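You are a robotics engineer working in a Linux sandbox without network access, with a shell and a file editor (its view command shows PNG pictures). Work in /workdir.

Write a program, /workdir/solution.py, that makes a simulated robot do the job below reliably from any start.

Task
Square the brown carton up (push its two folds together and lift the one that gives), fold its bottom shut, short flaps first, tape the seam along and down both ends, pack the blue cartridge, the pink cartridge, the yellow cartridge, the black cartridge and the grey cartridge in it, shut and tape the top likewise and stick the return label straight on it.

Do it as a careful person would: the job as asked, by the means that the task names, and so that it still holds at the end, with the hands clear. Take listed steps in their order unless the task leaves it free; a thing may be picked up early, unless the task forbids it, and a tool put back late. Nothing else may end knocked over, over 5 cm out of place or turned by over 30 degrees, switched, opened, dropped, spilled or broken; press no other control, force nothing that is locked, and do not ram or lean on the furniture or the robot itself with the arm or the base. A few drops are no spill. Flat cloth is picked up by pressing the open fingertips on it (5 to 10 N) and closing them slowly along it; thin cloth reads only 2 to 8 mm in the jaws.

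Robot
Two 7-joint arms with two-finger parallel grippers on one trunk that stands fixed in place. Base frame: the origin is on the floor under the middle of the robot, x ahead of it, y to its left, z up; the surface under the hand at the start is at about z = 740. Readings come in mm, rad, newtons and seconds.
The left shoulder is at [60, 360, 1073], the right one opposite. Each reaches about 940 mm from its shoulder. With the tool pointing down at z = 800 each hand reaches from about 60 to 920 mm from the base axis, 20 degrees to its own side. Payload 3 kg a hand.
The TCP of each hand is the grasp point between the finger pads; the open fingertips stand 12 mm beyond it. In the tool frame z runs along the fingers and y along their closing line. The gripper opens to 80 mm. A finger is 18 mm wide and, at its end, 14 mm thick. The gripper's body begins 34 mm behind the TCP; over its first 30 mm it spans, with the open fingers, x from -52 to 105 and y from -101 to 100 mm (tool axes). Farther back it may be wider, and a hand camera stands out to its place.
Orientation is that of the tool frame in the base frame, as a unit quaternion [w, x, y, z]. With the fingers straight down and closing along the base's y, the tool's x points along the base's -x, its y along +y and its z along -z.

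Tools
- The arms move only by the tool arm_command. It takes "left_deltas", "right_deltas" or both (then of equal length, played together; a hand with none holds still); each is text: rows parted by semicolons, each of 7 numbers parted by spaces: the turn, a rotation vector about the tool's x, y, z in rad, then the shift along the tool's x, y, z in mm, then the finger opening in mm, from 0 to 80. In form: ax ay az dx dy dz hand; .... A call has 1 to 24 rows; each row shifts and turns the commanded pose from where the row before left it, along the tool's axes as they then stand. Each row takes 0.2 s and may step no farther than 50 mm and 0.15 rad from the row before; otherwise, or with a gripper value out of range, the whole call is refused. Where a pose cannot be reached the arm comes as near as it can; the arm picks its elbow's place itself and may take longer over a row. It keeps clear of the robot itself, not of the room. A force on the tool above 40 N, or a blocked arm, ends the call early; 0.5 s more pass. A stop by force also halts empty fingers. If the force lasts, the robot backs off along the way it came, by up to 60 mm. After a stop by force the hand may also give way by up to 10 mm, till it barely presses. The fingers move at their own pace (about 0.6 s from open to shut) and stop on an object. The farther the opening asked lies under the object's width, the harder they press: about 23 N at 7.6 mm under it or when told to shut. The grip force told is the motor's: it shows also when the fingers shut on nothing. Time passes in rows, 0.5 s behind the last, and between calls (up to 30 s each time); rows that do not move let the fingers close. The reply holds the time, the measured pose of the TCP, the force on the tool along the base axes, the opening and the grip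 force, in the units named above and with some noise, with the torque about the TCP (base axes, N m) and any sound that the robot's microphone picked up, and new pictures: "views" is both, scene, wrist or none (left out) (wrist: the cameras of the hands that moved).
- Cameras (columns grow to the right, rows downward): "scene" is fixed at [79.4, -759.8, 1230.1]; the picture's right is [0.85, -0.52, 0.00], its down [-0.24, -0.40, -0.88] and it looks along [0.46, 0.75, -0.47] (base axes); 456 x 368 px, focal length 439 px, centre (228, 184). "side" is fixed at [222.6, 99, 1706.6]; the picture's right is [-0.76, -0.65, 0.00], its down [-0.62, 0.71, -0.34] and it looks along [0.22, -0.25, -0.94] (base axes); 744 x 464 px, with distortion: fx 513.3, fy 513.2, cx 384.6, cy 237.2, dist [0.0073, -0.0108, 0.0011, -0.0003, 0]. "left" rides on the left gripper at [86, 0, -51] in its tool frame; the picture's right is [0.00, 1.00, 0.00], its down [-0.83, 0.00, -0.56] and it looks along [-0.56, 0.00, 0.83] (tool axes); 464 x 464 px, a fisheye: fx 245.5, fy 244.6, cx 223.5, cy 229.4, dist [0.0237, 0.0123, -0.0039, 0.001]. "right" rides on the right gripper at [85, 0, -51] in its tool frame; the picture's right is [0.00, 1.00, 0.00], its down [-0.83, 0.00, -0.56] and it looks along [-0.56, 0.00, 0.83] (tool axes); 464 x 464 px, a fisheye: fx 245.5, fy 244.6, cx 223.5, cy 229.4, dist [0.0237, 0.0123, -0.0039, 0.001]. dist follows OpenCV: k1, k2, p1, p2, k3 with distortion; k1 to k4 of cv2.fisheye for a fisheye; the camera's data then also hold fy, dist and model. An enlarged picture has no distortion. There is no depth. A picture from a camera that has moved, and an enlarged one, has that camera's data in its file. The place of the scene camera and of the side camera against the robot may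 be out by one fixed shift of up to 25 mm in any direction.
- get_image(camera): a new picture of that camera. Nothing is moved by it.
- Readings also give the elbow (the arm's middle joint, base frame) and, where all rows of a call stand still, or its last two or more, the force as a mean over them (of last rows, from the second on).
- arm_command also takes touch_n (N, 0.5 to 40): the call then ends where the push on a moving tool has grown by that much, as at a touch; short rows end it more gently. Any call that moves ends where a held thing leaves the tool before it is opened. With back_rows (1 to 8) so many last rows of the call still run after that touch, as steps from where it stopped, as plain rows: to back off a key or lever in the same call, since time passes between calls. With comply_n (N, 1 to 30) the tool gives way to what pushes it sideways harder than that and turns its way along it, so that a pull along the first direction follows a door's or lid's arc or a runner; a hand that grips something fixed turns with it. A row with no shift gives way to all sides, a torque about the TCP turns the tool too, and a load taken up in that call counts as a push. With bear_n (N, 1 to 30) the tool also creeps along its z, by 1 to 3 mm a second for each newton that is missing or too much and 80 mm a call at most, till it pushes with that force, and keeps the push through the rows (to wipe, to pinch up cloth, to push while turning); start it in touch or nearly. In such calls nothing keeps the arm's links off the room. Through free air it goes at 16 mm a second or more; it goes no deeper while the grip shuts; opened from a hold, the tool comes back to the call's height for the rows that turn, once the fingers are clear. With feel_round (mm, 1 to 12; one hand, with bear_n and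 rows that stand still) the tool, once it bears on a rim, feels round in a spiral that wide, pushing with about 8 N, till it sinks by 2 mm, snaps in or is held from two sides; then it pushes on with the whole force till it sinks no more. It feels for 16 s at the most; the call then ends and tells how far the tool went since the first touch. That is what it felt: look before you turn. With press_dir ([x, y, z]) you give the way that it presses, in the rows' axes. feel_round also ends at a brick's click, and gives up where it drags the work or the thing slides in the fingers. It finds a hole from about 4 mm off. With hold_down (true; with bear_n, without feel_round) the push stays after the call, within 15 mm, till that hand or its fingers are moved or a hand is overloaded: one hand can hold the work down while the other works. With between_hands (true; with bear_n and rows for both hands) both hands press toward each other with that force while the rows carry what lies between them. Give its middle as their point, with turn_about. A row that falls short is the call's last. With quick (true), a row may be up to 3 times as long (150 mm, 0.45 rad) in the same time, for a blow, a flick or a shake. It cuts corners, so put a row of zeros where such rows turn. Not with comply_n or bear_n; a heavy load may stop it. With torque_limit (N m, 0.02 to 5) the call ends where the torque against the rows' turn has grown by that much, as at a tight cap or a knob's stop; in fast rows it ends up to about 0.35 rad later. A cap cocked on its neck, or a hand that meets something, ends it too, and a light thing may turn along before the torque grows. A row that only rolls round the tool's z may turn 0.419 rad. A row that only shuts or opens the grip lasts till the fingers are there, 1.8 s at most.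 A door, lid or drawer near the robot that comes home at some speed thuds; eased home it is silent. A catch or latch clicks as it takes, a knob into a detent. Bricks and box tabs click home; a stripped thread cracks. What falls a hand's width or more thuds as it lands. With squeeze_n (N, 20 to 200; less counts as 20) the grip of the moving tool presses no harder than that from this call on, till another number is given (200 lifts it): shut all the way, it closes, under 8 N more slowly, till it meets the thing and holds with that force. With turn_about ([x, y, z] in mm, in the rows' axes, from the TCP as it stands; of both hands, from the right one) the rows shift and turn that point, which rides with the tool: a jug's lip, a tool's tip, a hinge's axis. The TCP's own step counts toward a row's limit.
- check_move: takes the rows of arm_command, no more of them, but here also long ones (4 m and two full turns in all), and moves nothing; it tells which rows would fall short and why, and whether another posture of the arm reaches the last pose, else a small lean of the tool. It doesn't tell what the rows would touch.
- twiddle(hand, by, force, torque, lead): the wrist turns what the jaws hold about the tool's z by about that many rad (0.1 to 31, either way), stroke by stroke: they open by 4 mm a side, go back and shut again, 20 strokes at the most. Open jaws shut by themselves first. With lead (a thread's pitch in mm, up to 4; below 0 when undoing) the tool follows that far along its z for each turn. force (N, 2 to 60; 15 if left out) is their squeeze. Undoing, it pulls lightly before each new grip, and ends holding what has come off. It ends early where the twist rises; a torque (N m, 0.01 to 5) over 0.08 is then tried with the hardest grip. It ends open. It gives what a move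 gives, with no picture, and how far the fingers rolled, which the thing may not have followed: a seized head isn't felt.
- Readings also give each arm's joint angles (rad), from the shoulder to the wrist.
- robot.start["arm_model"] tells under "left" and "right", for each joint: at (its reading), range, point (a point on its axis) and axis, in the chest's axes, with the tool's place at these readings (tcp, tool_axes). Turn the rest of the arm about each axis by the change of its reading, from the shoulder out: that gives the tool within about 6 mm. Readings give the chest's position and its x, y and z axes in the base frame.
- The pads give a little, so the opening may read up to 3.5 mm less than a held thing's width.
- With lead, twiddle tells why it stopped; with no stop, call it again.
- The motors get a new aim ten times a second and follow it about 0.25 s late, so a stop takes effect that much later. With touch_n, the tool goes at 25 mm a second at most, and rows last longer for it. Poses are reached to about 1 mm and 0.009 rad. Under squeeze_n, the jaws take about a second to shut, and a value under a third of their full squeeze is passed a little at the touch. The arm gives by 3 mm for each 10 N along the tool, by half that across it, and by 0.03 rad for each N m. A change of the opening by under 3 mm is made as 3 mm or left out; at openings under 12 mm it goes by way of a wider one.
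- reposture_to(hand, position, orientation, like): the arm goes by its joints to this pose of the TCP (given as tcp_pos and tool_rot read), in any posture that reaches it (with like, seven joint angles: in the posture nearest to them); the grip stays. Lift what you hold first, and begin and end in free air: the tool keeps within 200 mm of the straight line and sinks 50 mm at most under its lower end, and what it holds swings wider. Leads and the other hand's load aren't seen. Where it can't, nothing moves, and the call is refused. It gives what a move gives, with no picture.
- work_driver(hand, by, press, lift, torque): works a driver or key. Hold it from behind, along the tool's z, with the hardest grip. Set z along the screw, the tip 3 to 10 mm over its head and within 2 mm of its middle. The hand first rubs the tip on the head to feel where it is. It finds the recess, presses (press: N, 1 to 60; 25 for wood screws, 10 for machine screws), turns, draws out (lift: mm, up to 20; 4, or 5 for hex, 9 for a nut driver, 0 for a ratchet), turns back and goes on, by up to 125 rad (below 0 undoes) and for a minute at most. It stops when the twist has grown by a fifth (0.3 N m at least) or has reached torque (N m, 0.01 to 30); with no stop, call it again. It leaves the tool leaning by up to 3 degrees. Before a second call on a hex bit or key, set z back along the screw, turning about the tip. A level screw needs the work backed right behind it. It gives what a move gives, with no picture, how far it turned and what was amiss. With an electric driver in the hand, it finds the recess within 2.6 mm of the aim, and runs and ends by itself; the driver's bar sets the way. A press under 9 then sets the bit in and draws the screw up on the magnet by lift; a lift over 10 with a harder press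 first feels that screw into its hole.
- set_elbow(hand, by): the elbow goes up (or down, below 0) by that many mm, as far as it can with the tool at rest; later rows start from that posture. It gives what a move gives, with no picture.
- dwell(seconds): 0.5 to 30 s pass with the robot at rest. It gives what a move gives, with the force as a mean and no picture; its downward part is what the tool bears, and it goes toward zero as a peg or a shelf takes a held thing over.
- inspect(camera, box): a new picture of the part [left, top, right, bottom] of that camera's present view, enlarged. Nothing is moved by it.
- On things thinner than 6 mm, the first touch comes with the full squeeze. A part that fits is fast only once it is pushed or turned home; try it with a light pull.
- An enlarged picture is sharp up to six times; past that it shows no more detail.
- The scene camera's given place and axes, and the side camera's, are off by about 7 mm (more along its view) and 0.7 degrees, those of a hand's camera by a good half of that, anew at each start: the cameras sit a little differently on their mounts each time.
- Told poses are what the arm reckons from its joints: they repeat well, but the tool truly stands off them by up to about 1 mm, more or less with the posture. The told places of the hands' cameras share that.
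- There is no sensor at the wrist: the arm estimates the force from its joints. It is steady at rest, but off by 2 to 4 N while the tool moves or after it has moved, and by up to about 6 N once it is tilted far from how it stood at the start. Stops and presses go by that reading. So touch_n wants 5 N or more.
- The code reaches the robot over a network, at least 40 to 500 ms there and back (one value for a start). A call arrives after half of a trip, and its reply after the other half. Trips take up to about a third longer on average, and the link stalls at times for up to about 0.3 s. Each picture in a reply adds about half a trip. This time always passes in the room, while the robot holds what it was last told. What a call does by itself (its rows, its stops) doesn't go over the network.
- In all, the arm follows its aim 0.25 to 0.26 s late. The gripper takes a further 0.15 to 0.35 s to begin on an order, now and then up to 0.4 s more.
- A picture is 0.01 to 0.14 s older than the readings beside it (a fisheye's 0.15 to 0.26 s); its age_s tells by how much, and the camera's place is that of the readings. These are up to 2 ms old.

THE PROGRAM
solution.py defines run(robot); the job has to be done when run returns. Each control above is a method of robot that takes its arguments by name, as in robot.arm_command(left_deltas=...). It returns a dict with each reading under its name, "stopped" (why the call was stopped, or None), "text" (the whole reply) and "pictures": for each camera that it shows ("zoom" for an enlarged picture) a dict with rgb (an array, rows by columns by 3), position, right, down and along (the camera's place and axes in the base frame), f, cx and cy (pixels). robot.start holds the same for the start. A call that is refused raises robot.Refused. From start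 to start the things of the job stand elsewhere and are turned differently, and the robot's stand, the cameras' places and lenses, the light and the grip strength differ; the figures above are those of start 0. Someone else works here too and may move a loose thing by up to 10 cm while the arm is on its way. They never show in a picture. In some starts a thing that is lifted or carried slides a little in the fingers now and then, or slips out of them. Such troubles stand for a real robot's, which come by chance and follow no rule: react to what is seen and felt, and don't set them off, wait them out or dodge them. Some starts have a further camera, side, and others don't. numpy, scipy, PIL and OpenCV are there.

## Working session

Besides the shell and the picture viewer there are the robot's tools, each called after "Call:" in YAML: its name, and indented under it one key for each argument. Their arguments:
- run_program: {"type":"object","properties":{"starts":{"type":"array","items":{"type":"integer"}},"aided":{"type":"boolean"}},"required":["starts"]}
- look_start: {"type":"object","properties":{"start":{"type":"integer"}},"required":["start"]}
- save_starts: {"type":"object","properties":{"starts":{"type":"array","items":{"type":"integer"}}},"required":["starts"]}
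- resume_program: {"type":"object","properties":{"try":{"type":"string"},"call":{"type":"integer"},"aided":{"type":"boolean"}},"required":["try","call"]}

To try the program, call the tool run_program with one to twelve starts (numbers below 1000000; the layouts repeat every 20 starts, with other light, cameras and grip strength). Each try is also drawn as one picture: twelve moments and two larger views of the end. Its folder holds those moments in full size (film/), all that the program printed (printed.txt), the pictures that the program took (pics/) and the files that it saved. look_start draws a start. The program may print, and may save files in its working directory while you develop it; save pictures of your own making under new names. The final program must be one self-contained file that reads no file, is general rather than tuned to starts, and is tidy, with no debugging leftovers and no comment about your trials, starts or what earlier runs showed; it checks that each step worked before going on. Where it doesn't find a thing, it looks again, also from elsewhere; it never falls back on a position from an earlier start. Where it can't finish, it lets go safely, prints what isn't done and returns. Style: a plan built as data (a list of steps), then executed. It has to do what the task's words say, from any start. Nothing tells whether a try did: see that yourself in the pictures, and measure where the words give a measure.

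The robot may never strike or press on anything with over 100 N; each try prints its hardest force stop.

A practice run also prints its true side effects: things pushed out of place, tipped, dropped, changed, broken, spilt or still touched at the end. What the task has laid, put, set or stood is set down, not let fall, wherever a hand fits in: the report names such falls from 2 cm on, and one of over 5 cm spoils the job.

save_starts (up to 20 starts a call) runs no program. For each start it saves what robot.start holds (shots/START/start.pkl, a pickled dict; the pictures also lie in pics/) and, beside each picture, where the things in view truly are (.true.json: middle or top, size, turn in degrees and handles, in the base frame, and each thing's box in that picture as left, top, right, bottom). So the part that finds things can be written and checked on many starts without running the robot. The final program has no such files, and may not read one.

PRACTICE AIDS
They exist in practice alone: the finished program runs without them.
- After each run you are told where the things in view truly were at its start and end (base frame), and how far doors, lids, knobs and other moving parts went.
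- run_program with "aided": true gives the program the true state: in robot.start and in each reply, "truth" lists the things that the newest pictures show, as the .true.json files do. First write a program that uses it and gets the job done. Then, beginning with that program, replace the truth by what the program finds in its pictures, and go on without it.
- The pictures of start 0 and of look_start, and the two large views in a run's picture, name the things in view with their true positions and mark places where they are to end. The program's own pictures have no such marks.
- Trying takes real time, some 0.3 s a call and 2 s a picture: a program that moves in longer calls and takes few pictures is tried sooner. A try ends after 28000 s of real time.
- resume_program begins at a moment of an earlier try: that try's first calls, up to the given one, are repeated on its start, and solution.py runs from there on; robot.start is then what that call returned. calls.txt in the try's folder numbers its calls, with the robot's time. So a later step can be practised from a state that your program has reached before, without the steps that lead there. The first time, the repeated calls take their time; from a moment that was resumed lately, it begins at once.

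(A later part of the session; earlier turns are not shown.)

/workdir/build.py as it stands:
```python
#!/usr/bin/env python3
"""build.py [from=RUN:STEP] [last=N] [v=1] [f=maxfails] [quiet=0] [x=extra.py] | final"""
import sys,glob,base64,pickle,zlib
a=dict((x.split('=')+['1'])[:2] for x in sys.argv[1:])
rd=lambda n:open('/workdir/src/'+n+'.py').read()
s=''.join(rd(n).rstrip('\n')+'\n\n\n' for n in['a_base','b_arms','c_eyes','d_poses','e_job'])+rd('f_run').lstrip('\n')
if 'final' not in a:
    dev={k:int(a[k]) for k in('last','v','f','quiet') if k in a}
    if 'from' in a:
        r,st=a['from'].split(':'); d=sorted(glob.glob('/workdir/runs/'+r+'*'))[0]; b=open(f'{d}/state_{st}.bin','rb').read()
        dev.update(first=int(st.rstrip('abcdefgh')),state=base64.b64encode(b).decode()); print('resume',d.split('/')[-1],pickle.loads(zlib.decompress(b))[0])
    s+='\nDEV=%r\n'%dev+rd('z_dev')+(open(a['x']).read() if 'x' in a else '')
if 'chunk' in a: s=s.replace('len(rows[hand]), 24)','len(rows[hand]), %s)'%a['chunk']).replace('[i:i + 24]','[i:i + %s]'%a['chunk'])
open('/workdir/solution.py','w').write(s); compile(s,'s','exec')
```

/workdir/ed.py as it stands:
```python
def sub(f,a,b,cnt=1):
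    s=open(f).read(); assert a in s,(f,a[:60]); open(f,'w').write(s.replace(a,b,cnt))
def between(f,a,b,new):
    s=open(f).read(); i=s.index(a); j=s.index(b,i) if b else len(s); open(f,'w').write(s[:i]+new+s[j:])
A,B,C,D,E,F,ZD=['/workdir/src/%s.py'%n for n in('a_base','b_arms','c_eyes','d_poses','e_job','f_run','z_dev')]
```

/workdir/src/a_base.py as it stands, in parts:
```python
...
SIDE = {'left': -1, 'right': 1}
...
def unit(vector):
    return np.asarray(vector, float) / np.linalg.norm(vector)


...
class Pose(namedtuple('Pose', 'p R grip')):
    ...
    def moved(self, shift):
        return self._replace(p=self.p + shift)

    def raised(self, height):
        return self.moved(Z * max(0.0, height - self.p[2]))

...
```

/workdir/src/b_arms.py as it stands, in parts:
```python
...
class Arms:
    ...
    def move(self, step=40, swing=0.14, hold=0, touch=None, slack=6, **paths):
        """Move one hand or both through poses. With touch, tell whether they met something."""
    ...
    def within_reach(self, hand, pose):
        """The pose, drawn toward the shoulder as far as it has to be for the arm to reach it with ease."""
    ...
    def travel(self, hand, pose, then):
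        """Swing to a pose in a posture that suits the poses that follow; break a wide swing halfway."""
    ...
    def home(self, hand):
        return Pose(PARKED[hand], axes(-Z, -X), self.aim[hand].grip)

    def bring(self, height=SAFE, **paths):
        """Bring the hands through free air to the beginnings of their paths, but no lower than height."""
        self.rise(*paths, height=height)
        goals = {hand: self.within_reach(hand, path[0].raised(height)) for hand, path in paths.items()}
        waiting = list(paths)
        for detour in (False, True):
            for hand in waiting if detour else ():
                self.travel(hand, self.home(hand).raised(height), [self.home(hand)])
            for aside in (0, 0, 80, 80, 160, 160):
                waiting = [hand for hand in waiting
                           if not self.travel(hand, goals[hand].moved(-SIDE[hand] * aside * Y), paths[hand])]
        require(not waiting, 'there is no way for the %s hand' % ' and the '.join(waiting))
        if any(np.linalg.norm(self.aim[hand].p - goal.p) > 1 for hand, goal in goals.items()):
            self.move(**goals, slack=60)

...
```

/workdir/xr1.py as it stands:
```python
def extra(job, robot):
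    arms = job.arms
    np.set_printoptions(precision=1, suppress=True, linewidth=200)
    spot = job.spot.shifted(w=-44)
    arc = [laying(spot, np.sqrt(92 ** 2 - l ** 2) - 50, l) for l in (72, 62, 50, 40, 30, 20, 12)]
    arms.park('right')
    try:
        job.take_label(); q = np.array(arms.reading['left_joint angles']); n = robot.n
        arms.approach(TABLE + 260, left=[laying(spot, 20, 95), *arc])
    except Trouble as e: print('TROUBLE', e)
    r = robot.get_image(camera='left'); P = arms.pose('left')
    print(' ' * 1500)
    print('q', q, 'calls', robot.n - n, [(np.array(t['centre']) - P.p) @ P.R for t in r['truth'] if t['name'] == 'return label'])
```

Call:
run_program:
  starts: [45,10,13,19,4,7,17,11]
  aided: true

```text
start 45: the program ran to its end; ended at 84 s after 48 calls; force stops 0; side effects: return label is still touched; picture: runs/100_start45/film.png
truly, at the start (base frame, mm): brown carton middle [534.0, -313.0, 742.0], turned -93.0 degrees; blue cartridge middle [394.0, -69.0, 764.0], turned -87.0 degrees; brown carton inside top [489.0, -310.0, 818.0], turned -93.0 degrees; pink cartridge middle [450.0, -69.0, 764.0], turned -92.0 degrees; yellow cartridge middle [506.0, -68.0, 764.0], turned -88.0 degrees; black cartridge middle [562.0, -67.0, 764.0], turned -86.0 degrees; grey cartridge middle [618.0, -66.0, 764.0], turned -91.0 degrees; return label middle [452.0, 93.0, 815.0], turned -101.0 degrees; label feeder middle [485.0, 87.0, 777.0], turned -101.0 degrees; brown carton left wall middle [536.0, -278.0, 748.0], turned to 2.0 degrees (shut 90.0, open 0.0); brown carton left bottom flap middle [451.0, -273.0, 748.0], turned to 0.0 degrees (shut 90.0, open 0.0); cartridge tray middle [506.0, -68.0, 747.0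], turned -89.0 degrees; brown carton front bottom flap middle [445.0, -308.0, 742.0], turned to 0.0 degrees (shut 90.0, open 0.0); brown carton left top flap middle [620.0, -283.0, 748.0], turned to 0.0 degrees (shut 90.0, open 0.0); brown carton front top flap middle [622.0, -318.0, 742.0], turned to 0.0 degrees (shut 90.0, open 0.0); brown carton back wall middle [525.0, -463.0, 751.0], turned to 178.0 degrees (shut 90.0, open 0.0)
truly, at the end (base frame, mm): brown carton middle [534.0, -313.0, 742.0], turned -93.0 degrees; blue cartridge middle [394.0, -69.0, 764.0], turned -87.0 degrees; brown carton inside top [489.0, -310.0, 818.0], turned -93.0 degrees; pink cartridge middle [450.0, -69.0, 764.0], turned -92.0 degrees; yellow cartridge middle [506.0, -68.0, 764.0], turned -88.0 degrees; black cartridge middle [562.0, -67.0, 764.0], turned -86.0 degrees; grey cartridge middle [618.0, -66.0, 764.0], turned -91.0 degrees; return label middle [458.0, 91.0, 957.0], turned -101.0 degrees; label feeder middle [485.0, 87.0, 777.0], turned -101.0 degrees; cartridge tray middle [506.0, -68.0, 747.0], turned -89.0 degrees; green tape gun middle [510.0, -695.0, 769.0], turned -27.0 degrees; brown carton right bottom flap middle [438.0, -493.0, 744.0], turned to -0.0 degrees (shut 90.0, open 0.0); brown carton back bottom flap middle [436.0, -457.0, 751.0], turned to 0.0 degrees (shut 90.0, open 0.0); brown carton right wall middle [523.0, -498.0, 744.0], turned to 2.0 degrees (shut 90.0, open 0.0); brown carton back wall middle [525.0, -463.0, 751.0], turned to 178.0 degrees (shut 90.0, open 0.0); brown carton right top flap middle [608.0, -503.0, 744.0], turned to -0.0 degrees (shut 90.0, open 0.0)
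truly, parts that move: brown carton left wall turns from 90 (shut) to 0 (open) degrees: 2 at the start, 2 to 2 on the way, 2 at the end; brown carton left bottom flap turns from 90 (shut) to 0 (open) degrees: 0 at the start, 0 to 0 on the way, 0 at the end; brown carton front bottom flap turns from 90 (shut) to 0 (open) degrees: 0 at the start, 0 to 0 on the way, 0 at the end; brown carton left top flap turns from 90 (shut) to 0 (open) degrees: 0 at the start, 0 to 0 on the way, 0 at the end; brown carton front top flap turns from 90 (shut) to 0 (open) degrees: 0 at the start, 0 to 0 on the way, 0 at the end; brown carton back wall turns from 90 (shut) to 0 (open) degrees: 178 at the start, 178 to 178 on the way, 178 at the end; brown carton back bottom flap turns from 90 (shut) to 0 (open) degrees: 0 at the start, 0 to 0 on the way, 0 at the end; brown carton back top flap turns from 90 (shut) to 0 (open) degrees: 0 at the start, 0 to 0 on the way, 0 at the end
ed 33 reposture_to left [ 406. -162. 1000.] it found no way there; nothing moved
   refused 33 reposture_to left [ 406. -162. 1000.] it found no way there; nothing moved
   refused 33 reposture_to left [ 569.  253. 1045.] it found no way there; nothing moved
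   refused 33 reposture_to left [ 480.  400. 1090.] it found no way there; nothing moved
   refused 33 reposture_to left [ 406. -322. 1000.] it found no way there; nothing moved
   refused 33 reposture_to left [ 406. -322. 1000.] it found no way there; nothing moved
   refused 33 reposture_to left [ 406. -242. 1000.] it found no way there; nothing moved
   refused 33 reposture_to left [ 406. -242. 1000.] it found no way there; nothing moved
   refused 33 reposture_to left [ 406. -162. 1000.] it found no way there; nothing moved
   refused 33 reposture_to left [ 406. -162. 1000.] it found no way there; nothing moved
TROUBLE there is no way for the left hand
                                                                                                                                                                                                                                                                                                                                                                                                                                                                                                                                                                                                                                                                                                                                                                                                                                                                                                                                                                                                                                                                                                                                                                                                                                                                                                                                                                                                                                                                                                                                                            
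q [ 2.   0.5 -1.5  2.4 -2.2 -0.3 -2. ] calls 2 [array([ 1.7,  3.8, 48.4])]

start 10: the program ran to its end; ended at 96 s after 36 calls; force stops 0; side effects: return label is still touched; picture: runs/100_start10/film.png
truly, at the start (base frame, mm): brown carton middle [413.0, -208.0, 742.0], turned -76.0 degrees; blue cartridge middle [320.0, 30.0, 764.0], turned -93.0 degrees; brown carton inside top [369.0, -218.0, 818.0], turned -76.0 degrees; pink cartridge middle [375.0, 26.0, 764.0], turned -98.0 degrees; yellow cartridge middle [431.0, 21.0, 764.0], turned -94.0 degrees; black cartridge middle [487.0, 17.0, 764.0], turned -92.0 degrees; grey cartridge middle [543.0, 12.0, 764.0], turned -97.0 degrees; return label middle [404.0, 202.0, 815.0], turned -100.0 degrees; brown carton back top flap middle [535.0, -332.0, 751.0], turned to 0.0 degrees (shut 90.0, open 0.0); brown carton front top flap middle [499.0, -186.0, 742.0], turned to 0.0 degrees (shut 90.0, open 0.0); carton leaflet middle [794.0, -246.0, 873.0], turned -89.0 degrees; brown carton left top flap middle [487.0, -153.0, 748.0], turned to 0.0 degrees (shut 90.0, open 0.0); brown carton right top flap middle [539.0, -367.0, 744.0], turned to -0.0 degrees (shut 90.0, open 0.0); brown carton back wall middle [448.0, -353.0, 751.0], turned to 178.0 degrees (shut 90.0, open 0.0); label feeder middle [436.0, 197.0, 777.0], turned -100.0 degrees; brown carton left wall middle [404.0, -174.0, 748.0], turned to 2.0 degrees (shut 90.0, open 0.0)
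truly, at the end (base frame, mm): blue cartridge middle [320.0, 30.0, 764.0], turned -93.0 degrees; brown carton inside top [369.0, -218.0, 818.0], turned -76.0 degrees; pink cartridge middle [375.0, 26.0, 764.0], turned -98.0 degrees; yellow cartridge middle [431.0, 21.0, 764.0], turned -94.0 degrees; black cartridge middle [487.0, 17.0, 764.0], turned -92.0 degrees; grey cartridge middle [543.0, 12.0, 764.0], turned -97.0 degrees; return label middle [391.0, -272.0, 911.0], turned 160.0 degrees; brown carton left wall middle [404.0, -174.0, 748.0], turned to 2.0 degrees (shut 90.0, open 0.0); brown carton front bottom flap middle [326.0, -229.0, 742.0], turned to 0.0 degrees (shut 90.0, open 0.0); brown carton left bottom flap middle [322.0, -194.0, 748.0], turned to 0.0 degrees (shut 90.0, open 0.0); brown carton back wall middle [448.0, -353.0, 751.0], turned to 178.0 degrees (shut 90.0, open 0.0); brown carton left top flap middle [487.0, -153.0, 748.0], turned to 0.0 degrees (shut 90.0, open 0.0); brown carton front top flap middle [499.0, -186.0, 742.0], turned to 0.0 degrees (shut 90.0, open 0.0); brown carton back bottom flap middle [362.0, -374.0, 751.0], turned to 0.0 degrees (shut 90.0, open 0.0); brown carton back top flap middle [535.0, -332.0, 751.0], turned to 0.0 degrees (shut 90.0, open 0.0); brown carton right wall middle [457.0, -388.0, 744.0], turned to 2.0 degrees (shut 90.0, open 0.0)
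truly, parts that move: brown carton back top flap turns from 90 (shut) to 0 (open) degrees: 0 at the start, 0 to 0 on the way, 0 at the end; brown carton front top flap turns from 90 (shut) to 0 (open) degrees: 0 at the start, 0 to 0 on the way, 0 at the end; brown carton left top flap turns from 90 (shut) to 0 (open) degrees: 0 at the start, 0 to 0 on the way, 0 at the end; brown carton right top flap turns from 90 (shut) to 0 (open) degrees: -0 at the start, -0 to -0 on the way, -0 at the end; brown carton back wall turns from 90 (shut) to 0 (open) degrees: 178 at the start, 178 to 178 on the way, 178 at the end; brown carton left wall turns from 90 (shut) to 0 (open) degrees: 2 at the start, 2 to 2 on the way, 2 at the end; brown carton right wall turns from 90 (shut) to 0 (open) degrees: 2 at the start, 2 to 2 on the way, 2 at the end; brown carton right bottom flap turns from 90 (shut) to 0 (open) degrees: -0 at the start, -0 to -0 on the way, -0 at the end
0 -1] g80.0 RP 
   14 l [ 474  250 1136] F[-2  0 -1] g80.0 r [ 474 -150 1136] F[-1  0 -1] g80.0  
   17 l [ 618  103 1132] F[-1  1 -2] g80.0 RP 
   18 r [ 627 -300 1131] F[ 1  2 -2] g80.0 RP 
   19 l [ 618  104 1132] F[ 0 -1 -1] g80.0 r [ 627 -300 1131] F[ 1  1 -2] g80.0  
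    21 gun (412 -602 -0)
   22 r [ 400 -650 1090] F[1 2 0] g80.0 RP 
   23 l [ 368  214 1070] F[ 0  0 -1] g80.0 RP 
   24 l [368 214 965] F[ 0  0 -1] g80.0  
    25 label (405 202 -10) err 0.7 0.4 0.5
   26 l [ 369  214 1000] F[ 0 -1 -3] g80.0  
   27 l [ 340  214 1000] F[ 0 -1 -2] g80.0 RP 
   28 l [341 213 840] F[-1  0 -2] g40.0  
   29 l [359 210 818] F[-2 -1  0] g40.0  
   30 l [362 210 826] F[-2  0 -1] g14.1  
   31 l [364 209 841] F[ 7 -2 14] g1.9/39  
   32 l [389 205 926] F[-1  0 -2] g0.3/39  
   33 l [ 389  205 1001] F[ 0 -2 -2] g0.3/39  
   34 l [ 403 -242 1000] F[-1  1 -2] g0.3/39 RP 
   35 l [ 403 -241  950] F[ 0  0 -1] g0.3/39  
                                                                                                                                                                                                                                                                                                                                                                                                                                                                                                                                                                                                                                                                                                                                                                                                                                                                                                                                                                                                                                                                                                                                                                                                                                                                                                                                                                                                                                                                                                                                                            
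q [-0.2 -0.4  1.1  2.9  1.6 -0.   0.7] calls 4 [array([ 0.7,  4.8, 51.1])]

start 13: the program ran to its end; ended at 87 s after 37 calls; force stops 0; side effects: return label is still touched; picture: runs/100_start13/film.png
truly, at the start (base frame, mm): brown carton middle [446.0, -76.0, 742.0], turned -75.0 degrees; blue cartridge middle [353.0, 143.0, 764.0], turned -93.0 degrees; brown carton inside top [403.0, -87.0, 818.0], turned -75.0 degrees; pink cartridge middle [409.0, 138.0, 764.0], turned -98.0 degrees; yellow cartridge middle [465.0, 134.0, 764.0], turned -94.0 degrees; black cartridge middle [521.0, 129.0, 764.0], turned -92.0 degrees; grey cartridge middle [576.0, 125.0, 764.0], turned -97.0 degrees; return label middle [417.0, 284.0, 815.0], turned -84.0 degrees; brown carton back wall middle [485.0, -220.0, 751.0], turned to 178.0 degrees (shut 90.0, open 0.0); brown carton back top flap middle [571.0, -197.0, 751.0], turned to 0.0 degrees (shut 90.0, open 0.0); brown carton front top flap middle [531.0, -52.0, 742.0], turned to 0.0 degrees (shut 90.0, open 0.0); brown carton left wall middle [436.0, -42.0, 748.0], turned to 2.0 degrees (shut 90.0, open 0.0); brown carton right wall middle [495.0, -254.0, 744.0], turned to 2.0 degrees (shut 90.0, open 0.0); brown carton left top flap middle [518.0, -19.0, 748.0], turned to 0.0 degrees (shut 90.0, open 0.0); brown carton right top flap middle [577.0, -231.0, 744.0], turned to -0.0 degrees (shut 90.0, open 0.0); brown carton back bottom flap middle [400.0, -244.0, 751.0], turned to 0.0 degrees (shut 90.0, open 0.0)
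truly, at the end (base frame, mm): brown carton middle [446.0, -76.0, 742.0], turned -75.0 degrees; blue cartridge middle [353.0, 143.0, 764.0], turned -93.0 degrees; brown carton inside top [403.0, -87.0, 818.0], turned -75.0 degrees; pink cartridge middle [409.0, 138.0, 764.0], turned -98.0 degrees; yellow cartridge middle [465.0, 134.0, 764.0], turned -94.0 degrees; black cartridge middle [521.0, 129.0, 764.0], turned -92.0 degrees; grey cartridge middle [576.0, 125.0, 764.0], turned -97.0 degrees; return label middle [391.0, -165.0, 912.0], turned 167.0 degrees; brown carton front bottom flap middle [360.0, -99.0, 742.0], turned to 0.0 degrees (shut 90.0, open 0.0); brown carton left bottom flap middle [354.0, -64.0, 748.0], turned to 0.0 degrees (shut 90.0, open 0.0); brown carton left wall middle [436.0, -42.0, 748.0], turned to 2.0 degrees (shut 90.0, open 0.0); brown carton back bottom flap middle [400.0, -244.0, 751.0], turned to 0.0 degrees (shut 90.0, open 0.0); brown carton back wall middle [485.0, -220.0, 751.0], turned to 178.0 degrees (shut 90.0, open 0.0); brown carton right bottom flap middle [413.0, -277.0, 744.0], turned to -0.0 degrees (shut 90.0, open 0.0); brown carton right wall middle [495.0, -254.0, 744.0], turned to 2.0 degrees (shut 90.0, open 0.0); brown carton front top flap middle [531.0, -52.0, 742.0], turned to 0.0 degrees (shut 90.0, open 0.0)
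truly, parts that move: brown carton back wall turns from 90 (shut) to 0 (open) degrees: 178 at the start, 178 to 178 on the way, 178 at the end; brown carton back top flap turns from 90 (shut) to 0 (open) degrees: 0 at the start, 0 to 0 on the way, 0 at the end; brown carton front top flap turns from 90 (shut) to 0 (open) degrees: 0 at the start, 0 to 0 on the way, 0 at the end; brown carton left wall turns from 90 (shut) to 0 (open) degrees: 2 at the start, 2 to 2 on the way, 2 at the end; brown carton right wall turns from 90 (shut) to 0 (open) degrees: 2 at the start, 2 to 2 on the way, 2 at the end; brown carton left top flap turns from 90 (shut) to 0 (open) degrees: 0 at the start, 0 to 0 on the way, 0 at the end; brown carton right top flap turns from 90 (shut) to 0 (open) degrees: -0 at the start, -0 to -0 on the way, -0 at the end; brown carton back bottom flap turns from 90 (shut) to 0 (open) degrees: 0 at the start, 0 to 0 on the way, 0 at the end
6] F[1 2 1] g80.0 RP 
   14 l [ 474  250 1136] F[ 1  0 -1] g80.0 r [ 474 -150 1136] F[1 2 1] g80.0  
   17 l [ 617  103 1132] F[ 3 -1 -2] g80.0 RP 
   18 r [ 626 -300 1131] F[ 1  5 -1] g80.0 RP 
   19 l [ 617  104 1132] F[ 2 -1 -1] g80.0 r [ 626 -300 1131] F[ 1  4 -1] g80.0  
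    21 gun (357 -465 -22)
   22 r [ 400 -650 1090] F[3 2 0] g80.0 RP 
   23 l [ 385  266 1070] F[ 2  0 -2] g80.0 RP 
   24 l [384 266 965] F[ 1  1 -1] g80.0  
    25 label (417 283 6) err 0.2 -0.5 0.0
   26 l [ 384  266 1000] F[ 2 -1 -2] g80.0  
   27 l [ 352  277 1000] F[ 1 -1  0] g80.0 RP 
   28 l [352 277 840] F[ 0 -1  0] g40.0  
   29 l [372 279 818] F[ 0  0 -2] g40.0  
   30 l [374 279 826] F[-1 -1 -2] g14.1  
   31 l [376 279 841] F[ 8  1 13] g1.8/33  
   32 l [401 282 925] F[0 0 0] g0.3/33  
   33 l [ 402  282 1001] F[ 0  0 -1] g0.3/33  
   34 l [ 398 -134 1000] F[ 2  1 -3] g0.3/33 RP 
   35 l [ 399 -134  950] F[ 2 -1 -2] g0.3/33  
                                                                                                                                                                                                                                                                                                                                                                                                                                                                                                                                                                                                                                                                                                                                                                                                                                                                                                                                                                                                                                                                                                                                                                                                                                                                                                                                                                                                                                                                                                                                                            
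q [-0.5 -0.6  1.3  3.   1.6  0.1  0.9] calls 4 [array([ 0.3,  4.7, 49.7])]

start 19: the program ran to its end; ended at 95 s after 37 calls; force stops 0; side effects: return label is still touched; picture: runs/100_start19/film.png
truly, at the start (base frame, mm): brown carton middle [475.0, -150.0, 742.0], turned -109.0 degrees; blue cartridge middle [345.0, 84.0, 764.0], turned -92.0 degrees; brown carton inside top [432.0, -135.0, 818.0], turned -109.0 degrees; pink cartridge middle [401.0, 80.0, 764.0], turned -97.0 degrees; yellow cartridge middle [457.0, 76.0, 764.0], turned -93.0 degrees; black cartridge middle [512.0, 72.0, 764.0], turned -91.0 degrees; grey cartridge middle [568.0, 68.0, 764.0], turned -96.0 degrees; return label middle [422.0, 231.0, 815.0], turned -95.0 degrees; label feeder middle [455.0, 228.0, 777.0], turned -95.0 degrees; carton leaflet middle [801.0, -193.0, 873.0], turned -95.0 degrees; brown carton left top flap middle [566.0, -143.0, 748.0], turned to 0.0 degrees (shut 90.0, open 0.0); brown carton front top flap middle [559.0, -178.0, 742.0], turned to 0.0 degrees (shut 90.0, open 0.0); brown carton left wall middle [486.0, -116.0, 748.0], turned to 2.0 degrees (shut 90.0, open 0.0); brown carton back top flap middle [511.0, -320.0, 751.0], turned to 0.0 degrees (shut 90.0, open 0.0); cartridge tray middle [456.0, 76.0, 747.0], turned -94.0 degrees; brown carton back wall middle [427.0, -292.0, 751.0], turned to 178.0 degrees (shut 90.0, open 0.0)
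truly, at the end (base frame, mm): blue cartridge middle [345.0, 84.0, 764.0], turned -92.0 degrees; brown carton inside top [432.0, -135.0, 818.0], turned -109.0 degrees; pink cartridge middle [401.0, 80.0, 764.0], turned -97.0 degrees; yellow cartridge middle [457.0, 76.0, 764.0], turned -93.0 degrees; black cartridge middle [512.0, 72.0, 764.0], turned -91.0 degrees; grey cartridge middle [568.0, 68.0, 764.0], turned -96.0 degrees; return label middle [391.0, -219.0, 910.0], turned 163.0 degrees; brown carton front bottom flap middle [390.0, -121.0, 742.0], turned to 0.0 degrees (shut 90.0, open 0.0); brown carton back bottom flap middle [343.0, -263.0, 751.0], turned to 0.0 degrees (shut 90.0, open 0.0); brown carton left bottom flap middle [405.0, -89.0, 748.0], turned to 0.0 degrees (shut 90.0, open 0.0); brown carton back wall middle [427.0, -292.0, 751.0], turned to 178.0 degrees (shut 90.0, open 0.0); brown carton left wall middle [486.0, -116.0, 748.0], turned to 2.0 degrees (shut 90.0, open 0.0); brown carton right bottom flap middle [335.0, -298.0, 744.0], turned to -0.0 degrees (shut 90.0, open 0.0); brown carton right wall middle [415.0, -325.0, 744.0], turned to 2.0 degrees (shut 90.0, open 0.0); brown carton front top flap middle [559.0, -178.0, 742.0], turned to 0.0 degrees (shut 90.0, open 0.0); brown carton back top flap middle [511.0, -320.0, 751.0], turned to 0.0 degrees (shut 90.0, open 0.0)
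truly, parts that move: brown carton left top flap turns from 90 (shut) to 0 (open) degrees: 0 at the start, 0 to 0 on the way, 0 at the end; brown carton front top flap turns from 90 (shut) to 0 (open) degrees: 0 at the start, 0 to 0 on the way, 0 at the end; brown carton left wall turns from 90 (shut) to 0 (open) degrees: 2 at the start, 2 to 2 on the way, 2 at the end; brown carton back top flap turns from 90 (shut) to 0 (open) degrees: 0 at the start, 0 to 0 on the way, 0 at the end; brown carton back wall turns from 90 (shut) to 0 (open) degrees: 178 at the start, 178 to 178 on the way, 178 at the end; brown carton right bottom flap turns from 90 (shut) to 0 (open) degrees: -0 at the start, -0 to -0 on the way, -0 at the end; brown carton back bottom flap turns from 90 (shut) to 0 (open) degrees: 0 at the start, 0 to 0 on the way, 0 at the end; brown carton left bottom flap turns from 90 (shut) to 0 (open) degrees: 0 at the start, 0 to 0 on the way, 0 at the end
1 0 0] g80.0 RP 
   14 l [ 474  250 1136] F[0 0 1] g80.0 r [ 474 -150 1136] F[1 0 0] g80.0  
   17 l [ 617  103 1131] F[0 1 1] g80.0 RP 
   18 r [ 627 -300 1132] F[0 1 2] g80.0 RP 
   19 l [ 617  103 1131] F[-1  0  2] g80.0 r [ 627 -300 1132] F[0 0 2] g80.0  
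    21 gun (414 -531 -6) err -1.0 0.5 -0.4
   22 r [ 400 -650 1090] F[0 1 0] g80.0 RP 
   23 l [ 387  239 1070] F[-1  1  0] g80.0 RP 
   24 l [386 240 965] F[-1  1  1] g80.0  
    25 label (422 231 -5) err 0.2 0.0 0.0
   26 l [ 387  239 1000] F[0 1 0] g80.0  
   27 l [ 357  237 1000] F[ 0  1 -1] g80.0 RP 
   28 l [358 237 841] F[-1  0  0] g40.0  
   29 l [376 236 819] F[-1  0  0] g40.0  
   30 l [379 235 826] F[-3  0  0] g14.2  
   31 l [380 235 840] F[ 4 -1 13] g2.4/34  
   32 l [406 233 926] F[-2  1 -2] g0.1/34  
   33 l [ 407  233 1000] F[ 0  0 -1] g0.1/34  
   34 l [ 401 -188 1000] F[-2  2  0] g0.1/34 RP 
   35 l [ 401 -188  950] F[-1  0  0] g0.1/34  
                                                                                                                                                                                                                                                                                                                                                                                                                                                                                                                                                                                                                                                                                                                                                                                                                                                                                                                                                                                                                                                                                                                                                                                                                                                                                                                                                                                                                                                                                                                                                            
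q [-0.4 -0.4  1.2  2.9  1.6 -0.   0.7] calls 4 [array([ 0.9,  5.4, 51.3])]

start 4: the program ran to its end; ended at 106 s after 37 calls; force stops 0; side effects: return label is still touched; picture: runs/100_start4/film.png
truly, at the start (base frame, mm): brown carton middle [569.0, -168.0, 742.0], turned -92.0 degrees; blue cartridge middle [461.0, 77.0, 764.0], turned -91.0 degrees; brown carton inside top [524.0, -167.0, 818.0], turned -92.0 degrees; pink cartridge middle [516.0, 75.0, 764.0], turned -96.0 degrees; yellow cartridge middle [572.0, 72.0, 764.0], turned -92.0 degrees; black cartridge middle [628.0, 70.0, 764.0], turned -90.0 degrees; grey cartridge middle [684.0, 67.0, 764.0], turned -95.0 degrees; return label middle [536.0, 235.0, 815.0], turned -96.0 degrees; label feeder middle [569.0, 231.0, 777.0], turned -96.0 degrees; brown carton left wall middle [570.0, -133.0, 748.0], turned to 2.0 degrees (shut 90.0, open 0.0); brown carton left top flap middle [655.0, -137.0, 748.0], turned to 0.0 degrees (shut 90.0, open 0.0); brown carton front top flap middle [658.0, -172.0, 742.0], turned to 0.0 degrees (shut 90.0, open 0.0); brown carton left bottom flap middle [485.0, -130.0, 748.0], turned to 0.0 degrees (shut 90.0, open 0.0); brown carton front bottom flap middle [480.0, -165.0, 742.0], turned to 0.0 degrees (shut 90.0, open 0.0); brown carton back wall middle [563.0, -318.0, 751.0], turned to 178.0 degrees (shut 90.0, open 0.0); brown carton back top flap middle [652.0, -322.0, 751.0], turned to 0.0 degrees (shut 90.0, open 0.0)
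truly, at the end (base frame, mm): brown carton middle [569.0, -168.0, 742.0], turned -92.0 degrees; blue cartridge middle [461.0, 77.0, 764.0], turned -91.0 degrees; brown carton inside top [524.0, -167.0, 818.0], turned -92.0 degrees; pink cartridge middle [516.0, 75.0, 764.0], turned -96.0 degrees; yellow cartridge middle [572.0, 72.0, 764.0], turned -92.0 degrees; black cartridge middle [628.0, 70.0, 764.0], turned -90.0 degrees; grey cartridge middle [684.0, 67.0, 764.0], turned -95.0 degrees; return label middle [439.0, -222.0, 911.0], turned 165.0 degrees; brown carton front bottom flap middle [480.0, -165.0, 742.0], turned to 0.0 degrees (shut 90.0, open 0.0); brown carton left bottom flap middle [485.0, -130.0, 748.0], turned to 0.0 degrees (shut 90.0, open 0.0); brown carton back bottom flap middle [474.0, -315.0, 751.0], turned to 0.0 degrees (shut 90.0, open 0.0); brown carton left wall middle [570.0, -133.0, 748.0], turned to 2.0 degrees (shut 90.0, open 0.0); brown carton right bottom flap middle [477.0, -350.0, 744.0], turned to -0.0 degrees (shut 90.0, open 0.0); brown carton back wall middle [563.0, -318.0, 751.0], turned to 178.0 degrees (shut 90.0, open 0.0); brown carton right wall middle [562.0, -353.0, 744.0], turned to 2.0 degrees (shut 90.0, open 0.0); brown carton left top flap middle [655.0, -137.0, 748.0], turned to 0.0 degrees (shut 90.0, open 0.0)
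truly, parts that move: brown carton left wall turns from 90 (shut) to 0 (open) degrees: 2 at the start, 2 to 2 on the way, 2 at the end; brown carton left top flap turns from 90 (shut) to 0 (open) degrees: 0 at the start, 0 to 0 on the way, 0 at the end; brown carton front top flap turns from 90 (shut) to 0 (open) degrees: 0 at the start, 0 to 0 on the way, 0 at the end; brown carton left bottom flap turns from 90 (shut) to 0 (open) degrees: 0 at the start, 0 to 0 on the way, 0 at the end; brown carton front bottom flap turns from 90 (shut) to 0 (open) degrees: 0 at the start, 0 to 0 on the way, 0 at the end; brown carton back wall turns from 90 (shut) to 0 (open) degrees: 178 at the start, 178 to 178 on the way, 178 at the end; brown carton back top flap turns from 90 (shut) to 0 (open) degrees: 0 at the start, 0 to 0 on the way, 0 at the end; brown carton right bottom flap turns from 90 (shut) to 0 (open) degrees: -0 at the start, -0 to -0 on the way, -0 at the end
 1136] F[-2  0  0] g79.9 RP 
   14 l [ 474  250 1136] F[0 0 0] g79.9 r [ 474 -150 1136] F[-2  0  0] g79.9  
   17 l [ 617  103 1132] F[-2  1  0] g79.9 RP 
   18 r [ 627 -300 1131] F[-2  2  0] g79.9 RP 
   19 l [ 617  104 1132] F[-1  0  0] g79.9 r [ 627 -300 1131] F[-3  2  0] g79.9  
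    21 gun (491 -546 -26)
   22 r [ 400 -651 1090] F[1 2 0] g79.9 RP 
   23 l [ 504  239 1070] F[ 0 -1  1] g79.9 RP 
   24 l [502 239 965] F[0 0 2] g79.9  
    25 label (536 234 -6) err 0.6 -1.3 -0.5
   26 l [ 503  239 1000] F[ 0  1 -1] g79.9  
   27 l [ 472  241 1001] F[1 3 0] g79.9 RP 
   28 l [472 241 840] F[1 0 1] g40.0  
   29 l [490 239 818] F[-1  0  0] g40.0  
   30 l [494 239 826] F[-1 -1 -2] g14.1  
   31 l [497 239 840] F[9 0 9] g2.7/32  
   32 l [521 236 926] F[ 0  0 -2] g0.3/32  
   33 l [ 520  235 1000] F[ 0  0 -2] g0.3/32  
   34 l [ 448 -190 1000] F[-1  1  1] g0.3/32 RP 
   35 l [ 448 -190  950] F[ 0  1 -1] g0.3/32  
                                                                                                                                                                                                                                                                                                                                                                                                                                                                                                                                                                                                                                                                                                                                                                                                                                                                                                                                                                                                                                                                                                                                                                                                                                                                                                                                                                                                                                                                                                                                                            
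q [ 1.7 -0.8 -1.6  2.6 -1.7  0.7 -3.4] calls 4 [array([-0.3,  4.6, 51.1])]

start 7: the program ran to its end; ended at 90 s after 36 calls; force stops 0; side effects: return label is still touched; picture: runs/100_start7/film.png
truly, at the start (base frame, mm): brown carton middle [558.0, -221.0, 742.0], turned -83.0 degrees; blue cartridge middle [457.0, 18.0, 764.0], turned -92.0 degrees; brown carton inside top [514.0, -226.0, 818.0], turned -83.0 degrees; pink cartridge middle [513.0, 14.0, 764.0], turned -97.0 degrees; yellow cartridge middle [569.0, 10.0, 764.0], turned -93.0 degrees; black cartridge middle [625.0, 7.0, 764.0], turned -91.0 degrees; grey cartridge middle [681.0, 3.0, 764.0], turned -96.0 degrees; return label middle [565.0, 171.0, 815.0], turned -87.0 degrees; label feeder middle [598.0, 172.0, 777.0], turned -87.0 degrees; cartridge tray middle [569.0, 10.0, 747.0], turned -94.0 degrees; brown carton front bottom flap middle [470.0, -232.0, 742.0], turned to 0.0 degrees (shut 90.0, open 0.0); brown carton back bottom flap middle [488.0, -380.0, 751.0], turned to 0.0 degrees (shut 90.0, open 0.0); brown carton left bottom flap middle [469.0, -196.0, 748.0], turned to 0.0 degrees (shut 90.0, open 0.0); brown carton back wall middle [576.0, -370.0, 751.0], turned to 178.0 degrees (shut 90.0, open 0.0); brown carton left wall middle [554.0, -186.0, 748.0], turned to 2.0 degrees (shut 90.0, open 0.0); brown carton right bottom flap middle [496.0, -415.0, 744.0], turned to -0.0 degrees (shut 90.0, open 0.0)
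truly, at the end (base frame, mm): brown carton middle [558.0, -221.0, 742.0], turned -83.0 degrees; blue cartridge middle [457.0, 18.0, 764.0], turned -92.0 degrees; brown carton inside top [514.0, -226.0, 818.0], turned -83.0 degrees; pink cartridge middle [513.0, 14.0, 764.0], turned -97.0 degrees; yellow cartridge middle [569.0, 10.0, 764.0], turned -93.0 degrees; black cartridge middle [625.0, 7.0, 764.0], turned -91.0 degrees; grey cartridge middle [681.0, 3.0, 764.0], turned -96.0 degrees; return label middle [439.0, -283.0, 909.0], turned 161.0 degrees; brown carton left bottom flap middle [469.0, -196.0, 748.0], turned to 0.0 degrees (shut 90.0, open 0.0); brown carton front bottom flap middle [470.0, -232.0, 742.0], turned to 0.0 degrees (shut 90.0, open 0.0); brown carton left wall middle [554.0, -186.0, 748.0], turned to 2.0 degrees (shut 90.0, open 0.0); brown carton back bottom flap middle [488.0, -380.0, 751.0], turned to 0.0 degrees (shut 90.0, open 0.0); brown carton back wall middle [576.0, -370.0, 751.0], turned to 178.0 degrees (shut 90.0, open 0.0); brown carton right bottom flap middle [496.0, -415.0, 744.0], turned to -0.0 degrees (shut 90.0, open 0.0); brown carton left top flap middle [638.0, -176.0, 748.0], turned to 0.0 degrees (shut 90.0, open 0.0); brown carton right wall middle [580.0, -405.0, 744.0], turned to 2.0 degrees (shut 90.0, open 0.0)
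truly, parts that move: brown carton front bottom flap turns from 90 (shut) to 0 (open) degrees: 0 at the start, 0 to 0 on the way, 0 at the end; brown carton back bottom flap turns from 90 (shut) to 0 (open) degrees: 0 at the start, 0 to 0 on the way, 0 at the end; brown carton left bottom flap turns from 90 (shut) to 0 (open) degrees: 0 at the start, 0 to 0 on the way, 0 at the end; brown carton back wall turns from 90 (shut) to 0 (open) degrees: 178 at the start, 178 to 178 on the way, 178 at the end; brown carton left wall turns from 90 (shut) to 0 (open) degrees: 2 at the start, 2 to 2 on the way, 2 at the end; brown carton right bottom flap turns from 90 (shut) to 0 (open) degrees: -0 at the start, -0 to -0 on the way, -0 at the end; brown carton right wall turns from 90 (shut) to 0 (open) degrees: 2 at the start, 2 to 2 on the way, 2 at the end; brown carton back top flap turns from 90 (shut) to 0 (open) degrees: 0 at the start, 0 to 0 on the way, 0 at the end
-150 1136] F[ 0 -1  1] g80.1 RP 
   14 l [ 474  250 1136] F[0 0 4] g80.1 r [ 474 -150 1136] F[ 0 -1  1] g80.1  
   17 l [ 617  104 1132] F[-1  1 -2] g80.1 RP 
   18 r [ 627 -300 1131] F[ 0 -2  2] g80.1 RP 
   19 l [ 617  104 1131] F[ 0 -1  1] g80.1 r [ 626 -300 1132] F[ 1 -1  2] g80.1  
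    21 gun (453 -535 -18)
   22 r [ 400 -650 1090] F[ 1  0 -1] g80.1 RP 
   23 l [ 530  168 1070] F[ 1 -1  0] g80.1 RP 
   24 l [530 168 965] F[0 0 1] g80.1  
    25 label (567 171 2) err 2.0 -0.4 -0.5
   26 l [ 530  168 1000] F[ 0 -2  1] g80.1  
   27 l [ 502  168 1000] F[ 2 -2  1] g80.1 RP 
   28 l [502 168 840] F[2 0 1] g39.9  
   29 l [521 169 818] F[2 0 1] g39.9  
   30 l [524 169 826] F[0 0 0] g14.1  
   31 l [528 170 842] F[10  3 13] g1.8/43  
   32 l [551 170 925] F[2 0 1] g0.3/43  
   33 l [ 551  170 1000] F[ 0 -2  0] g0.3/43  
   34 l [ 452 -251 1000] F[0 1 1] g0.3/43 RP 
   35 l [ 452 -251  950] F[ 0 -1  2] g0.3/42  
                                                                                                                                                                                                                                                                                                                                                                                                                                                                                                                                                                                                                                                                                                                                                                                                                                                                                                                                                                                                                                                                                                                                                                                                                                                                                                                                                                                                                                                                                                                                                            
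q [ 1.1  0.1 -0.8  2.5 -1.   0.1 -3.4] calls 4 [array([ 1.7,  4.7, 53.6])]

start 17: the program ran to its end; ended at 103 s after 36 calls; force stops 0; side effects: return label is still touched; picture: runs/100_start17/film.png
truly, at the start (base frame, mm): brown carton middle [551.0, -167.0, 742.0], turned -103.0 degrees; blue cartridge middle [482.0, 30.0, 764.0], turned -83.0 degrees; brown carton inside top [508.0, -157.0, 818.0], turned -103.0 degrees; pink cartridge middle [537.0, 35.0, 764.0], turned -88.0 degrees; yellow cartridge middle [593.0, 40.0, 764.0], turned -84.0 degrees; black cartridge middle [649.0, 45.0, 764.0], turned -82.0 degrees; grey cartridge middle [705.0, 50.0, 764.0], turned -87.0 degrees; return label middle [532.0, 188.0, 815.0], turned -90.0 degrees; label feeder middle [565.0, 188.0, 777.0], turned -90.0 degrees; brown carton back wall middle [516.0, -313.0, 751.0], turned to 178.0 degrees (shut 90.0, open 0.0); brown carton back bottom flap middle [430.0, -292.0, 751.0], turned to 0.0 degrees (shut 90.0, open 0.0); brown carton back top flap middle [603.0, -334.0, 751.0], turned to 0.0 degrees (shut 90.0, open 0.0); brown carton left wall middle [559.0, -133.0, 748.0], turned to 2.0 degrees (shut 90.0, open 0.0); brown carton right bottom flap middle [426.0, -327.0, 744.0], turned to -0.0 degrees (shut 90.0, open 0.0); brown carton front bottom flap middle [465.0, -147.0, 742.0], turned to 0.0 degrees (shut 90.0, open 0.0); brown carton left bottom flap middle [477.0, -113.0, 748.0], turned to 0.0 degrees (shut 90.0, open 0.0)
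truly, at the end (base frame, mm): brown carton middle [551.0, -167.0, 742.0], turned -103.0 degrees; blue cartridge middle [482.0, 30.0, 764.0], turned -83.0 degrees; brown carton inside top [508.0, -157.0, 818.0], turned -103.0 degrees; pink cartridge middle [537.0, 35.0, 764.0], turned -88.0 degrees; yellow cartridge middle [593.0, 40.0, 764.0], turned -84.0 degrees; black cartridge middle [649.0, 45.0, 764.0], turned -82.0 degrees; grey cartridge middle [705.0, 50.0, 764.0], turned -87.0 degrees; return label middle [441.0, -258.0, 911.0], turned 163.0 degrees; brown carton back bottom flap middle [430.0, -292.0, 751.0], turned to 0.0 degrees (shut 90.0, open 0.0); brown carton front bottom flap middle [465.0, -147.0, 742.0], turned to 0.0 degrees (shut 90.0, open 0.0); brown carton back wall middle [516.0, -313.0, 751.0], turned to 178.0 degrees (shut 90.0, open 0.0); brown carton right bottom flap middle [426.0, -327.0, 744.0], turned to -0.0 degrees (shut 90.0, open 0.0); brown carton left bottom flap middle [477.0, -113.0, 748.0], turned to 0.0 degrees (shut 90.0, open 0.0); brown carton right wall middle [508.0, -347.0, 744.0], turned to 2.0 degrees (shut 90.0, open 0.0); brown carton left wall middle [559.0, -133.0, 748.0], turned to 2.0 degrees (shut 90.0, open 0.0); brown carton back top flap middle [603.0, -334.0, 751.0], turned to 0.0 degrees (shut 90.0, open 0.0)
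truly, parts that move: brown carton back wall turns from 90 (shut) to 0 (open) degrees: 178 at the start, 178 to 178 on the way, 178 at the end; brown carton back bottom flap turns from 90 (shut) to 0 (open) degrees: 0 at the start, 0 to 0 on the way, 0 at the end; brown carton back top flap turns from 90 (shut) to 0 (open) degrees: 0 at the start, 0 to 0 on the way, 0 at the end; brown carton left wall turns from 90 (shut) to 0 (open) degrees: 2 at the start, 2 to 2 on the way, 2 at the end; brown carton right bottom flap turns from 90 (shut) to 0 (open) degrees: -0 at the start, -0 to -0 on the way, -0 at the end; brown carton front bottom flap turns from 90 (shut) to 0 (open) degrees: 0 at the start, 0 to 0 on the way, 0 at the end; brown carton left bottom flap turns from 90 (shut) to 0 (open) degrees: 0 at the start, 0 to 0 on the way, 0 at the end; brown carton front top flap turns from 90 (shut) to 0 (open) degrees: 0 at the start, 0 to 0 on the way, 0 at the end
 g80.0 r [ 474 -150 1136] F[1 1 0] g80.0  
   17 l [ 617  104 1132] F[-1 -1  0] g80.0 RP 
   18 r [ 626 -300 1132] F[2 1 0] g80.0 RP 
   19 l [ 617  104 1132] F[-2 -2  0] g80.0 r [ 626 -300 1132] F[2 2 0] g80.0  
    21 grey [583. 115. 766.] tilt 4 err [-122.1   64.8    1.6]
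    21 gun (441 -572 -3)
   22 r [ 400 -651 1090] F[0 0 0] g80.0 RP 
   23 l [ 498  192 1070] F[ 0 -2  0] g80.0 RP 
   24 l [498 192 964] F[-1  0  2] g80.0  
    25 label (533 188 0) err 0.5 0.2 0.0
   26 l [ 498  192 1000] F[ 0 -1 -1] g80.0  
   27 l [ 468  188 1000] F[-1 -1 -1] g80.0 RP 
   28 l [467 188 840] F[-3 -2  0] g40.0  
   29 l [486 188 818] F[ 0 -1  0] g40.0  
   30 l [489 188 826] F[-2 -1  0] g14.3  
   31 l [491 188 840] F[ 3  0 10] g2.6/21  
   32 l [517 188 926] F[-1 -1  0] g0.3/21  
   33 l [ 517  189 1001] F[ 0 -2 -1] g0.3/21  
   34 l [ 450 -227 1000] F[-2 -3 -1] g0.3/21 RP 
   35 l [ 451 -226  950] F[-1 -4 -1] g0.3/21  
                                                                                                                                                                                                                                                                                                                                                                                                                                                                                                                                                                                                                                                                                                                                                                                                                                                                                                                                                                                                                                                                                                                                                                                                                                                                                                                                                                                                                                                                                                                                                            
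q [ 1.9 -0.3 -1.6  2.6 -1.5  0.4 -3.1] calls 4 [array([-0.1,  4.5, 51. ])]

start 11: the program ran to its end; ended at 96 s after 36 calls; force stops 0; side effects: return label is still touched; picture: runs/100_start11/film.png
truly, at the start (base frame, mm): brown carton middle [449.0, -223.0, 742.0], turned -69.0 degrees; blue cartridge middle [376.0, -25.0, 764.0], turned -85.0 degrees; brown carton inside top [408.0, -239.0, 818.0], turned -69.0 degrees; pink cartridge middle [432.0, -22.0, 764.0], turned -90.0 degrees; yellow cartridge middle [488.0, -20.0, 764.0], turned -86.0 degrees; black cartridge middle [544.0, -17.0, 764.0], turned -84.0 degrees; grey cartridge middle [599.0, -15.0, 764.0], turned -89.0 degrees; return label middle [458.0, 146.0, 815.0], turned -95.0 degrees; label feeder middle [491.0, 143.0, 777.0], turned -95.0 degrees; brown carton back wall middle [504.0, -362.0, 751.0], turned to 178.0 degrees (shut 90.0, open 0.0); brown carton back top flap middle [587.0, -330.0, 751.0], turned to 0.0 degrees (shut 90.0, open 0.0); brown carton right wall middle [517.0, -395.0, 744.0], turned to 2.0 degrees (shut 90.0, open 0.0); brown carton back bottom flap middle [421.0, -395.0, 751.0], turned to 0.0 degrees (shut 90.0, open 0.0); brown carton right bottom flap middle [438.0, -426.0, 744.0], turned to -0.0 degrees (shut 90.0, open 0.0); brown carton front top flap middle [532.0, -190.0, 742.0], turned to 0.0 degrees (shut 90.0, open 0.0); brown carton left wall middle [436.0, -190.0, 748.0], turned to 2.0 degrees (shut 90.0, open 0.0)
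truly, at the end (base frame, mm): brown carton middle [449.0, -223.0, 742.0], turned -69.0 degrees; blue cartridge middle [376.0, -25.0, 764.0], turned -85.0 degrees; brown carton inside top [408.0, -239.0, 818.0], turned -69.0 degrees; pink cartridge middle [432.0, -22.0, 764.0], turned -90.0 degrees; yellow cartridge middle [488.0, -20.0, 764.0], turned -86.0 degrees; black cartridge middle [544.0, -17.0, 764.0], turned -84.0 degrees; grey cartridge middle [599.0, -15.0, 764.0], turned -89.0 degrees; return label middle [392.0, -309.0, 911.0], turned 158.0 degrees; brown carton front bottom flap middle [367.0, -255.0, 742.0], turned to 0.0 degrees (shut 90.0, open 0.0); brown carton left bottom flap middle [357.0, -221.0, 748.0], turned to 0.0 degrees (shut 90.0, open 0.0); brown carton left wall middle [436.0, -190.0, 748.0], turned to 2.0 degrees (shut 90.0, open 0.0); brown carton back bottom flap middle [421.0, -395.0, 751.0], turned to 0.0 degrees (shut 90.0, open 0.0); brown carton back wall middle [504.0, -362.0, 751.0], turned to 178.0 degrees (shut 90.0, open 0.0); brown carton right bottom flap middle [438.0, -426.0, 744.0], turned to -0.0 degrees (shut 90.0, open 0.0); brown carton left top flap middle [516.0, -159.0, 748.0], turned to 0.0 degrees (shut 90.0, open 0.0); brown carton front top flap middle [532.0, -190.0, 742.0], turned to 0.0 degrees (shut 90.0, open 0.0)
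truly, parts that move: brown carton back wall turns from 90 (shut) to 0 (open) degrees: 178 at the start, 178 to 178 on the way, 178 at the end; brown carton back top flap turns from 90 (shut) to 0 (open) degrees: 0 at the start, 0 to 0 on the way, 0 at the end; brown carton right wall turns from 90 (shut) to 0 (open) degrees: 2 at the start, 2 to 2 on the way, 2 at the end; brown carton back bottom flap turns from 90 (shut) to 0 (open) degrees: 0 at the start, 0 to 0 on the way, 0 at the end; brown carton right bottom flap turns from 90 (shut) to 0 (open) degrees: -0 at the start, -0 to -0 on the way, -0 at the end; brown carton front top flap turns from 90 (shut) to 0 (open) degrees: 0 at the start, 0 to 0 on the way, 0 at the end; brown carton left wall turns from 90 (shut) to 0 (open) degrees: 2 at the start, 2 to 2 on the way, 2 at the end; brown carton left top flap turns from 90 (shut) to 0 (open) degrees: 0 at the start, 0 to 0 on the way, 0 at the end
149 1135] F[0 0 0] g80.0 RP 
   14 l [ 474  250 1136] F[ 1 -1 -1] g80.0 r [ 474 -150 1136] F[1 0 0] g80.0  
   17 l [ 617  104 1131] F[0 1 1] g80.0 RP 
   18 r [ 627 -300 1131] F[ 2  4 -1] g80.0 RP 
   19 l [ 617  104 1132] F[0 1 1] g80.0 r [ 627 -300 1131] F[ 2  4 -1] g80.0  
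    21 gun (417 -635 -4)
   22 r [ 400 -650 1090] F[1 3 1] g80.0 RP 
   23 l [ 423  151 1070] F[ 0 -2  0] g80.0 RP 
   24 l [423 151 965] F[-1  1 -2] g80.0  
    25 label (458 146 -6) err -0.0 -0.5 -0.5
   26 l [ 423  151 1000] F[-1  1 -3] g80.0  
   27 l [ 394  152 1000] F[ 0 -1  0] g80.0 RP 
   28 l [394 152 840] F[-1  0  0] g39.9  
   29 l [412 150 818] F[-2  0  1] g39.9  
   30 l [415 150 826] F[-1 -1 -1] g14.1  
   31 l [417 150 839] F[3 2 9] g2.7/26  
   32 l [442 147 926] F[-1 -1 -1] g0.2/26  
   33 l [ 443  147 1001] F[-2  0  0] g0.2/26  
   34 l [ 404 -280  999] F[0 3 1] g0.2/26 RP 
   35 l [ 404 -279  950] F[-3  2  0] g0.2/26  
                                                                                                                                                                                                                                                                                                                                                                                                                                                                                                                                                                                                                                                                                                                                                                                                                                                                                                                                                                                                                                                                                                                                                                                                                                                                                                                                                                                                                                                                                                                                                            
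q [ 1.7 -0.4 -1.3  2.7 -1.6  0.5 -3. ] calls 4 [array([ 0.3,  4.2, 50.6])]
```

```bash
cd /workdir; python3 - <<'E'
from ed import *
sub(B,'''        for detour in (False, True):
            for hand in waiting if detour else ():
                self.travel(hand, self.home(hand).raised(height), [self.home(hand)])
            for aside''','''        for attempt in range(3):
            for hand in waiting if attempt else ():
                self.unbend(hand, height)
            for aside''')
sub(B,'''    def bring(self, height''','''    def unbend(self, hand, height):
        """Get out of a cramped posture: stretch the arm a little toward its own side, then swing it home."""
        outward = unit(self.aim[hand].p * [1, 0, 0] - SIDE[hand] * 250 * Y)
        self.move(**{hand: self.within_reach(hand, self.aim[hand].moved(110 * outward + 60 * Z))}, slack=np.inf)
        self.travel(hand, self.home(hand).raised(height), [self.home(hand)])

    def bring(self, height''')
E
sed -i "s/print(' ' \* 1500)/pass/" xr1.py; ./build.py last=0 v=2 quiet=0 x=xr1.py
```

```text
(no output)
```

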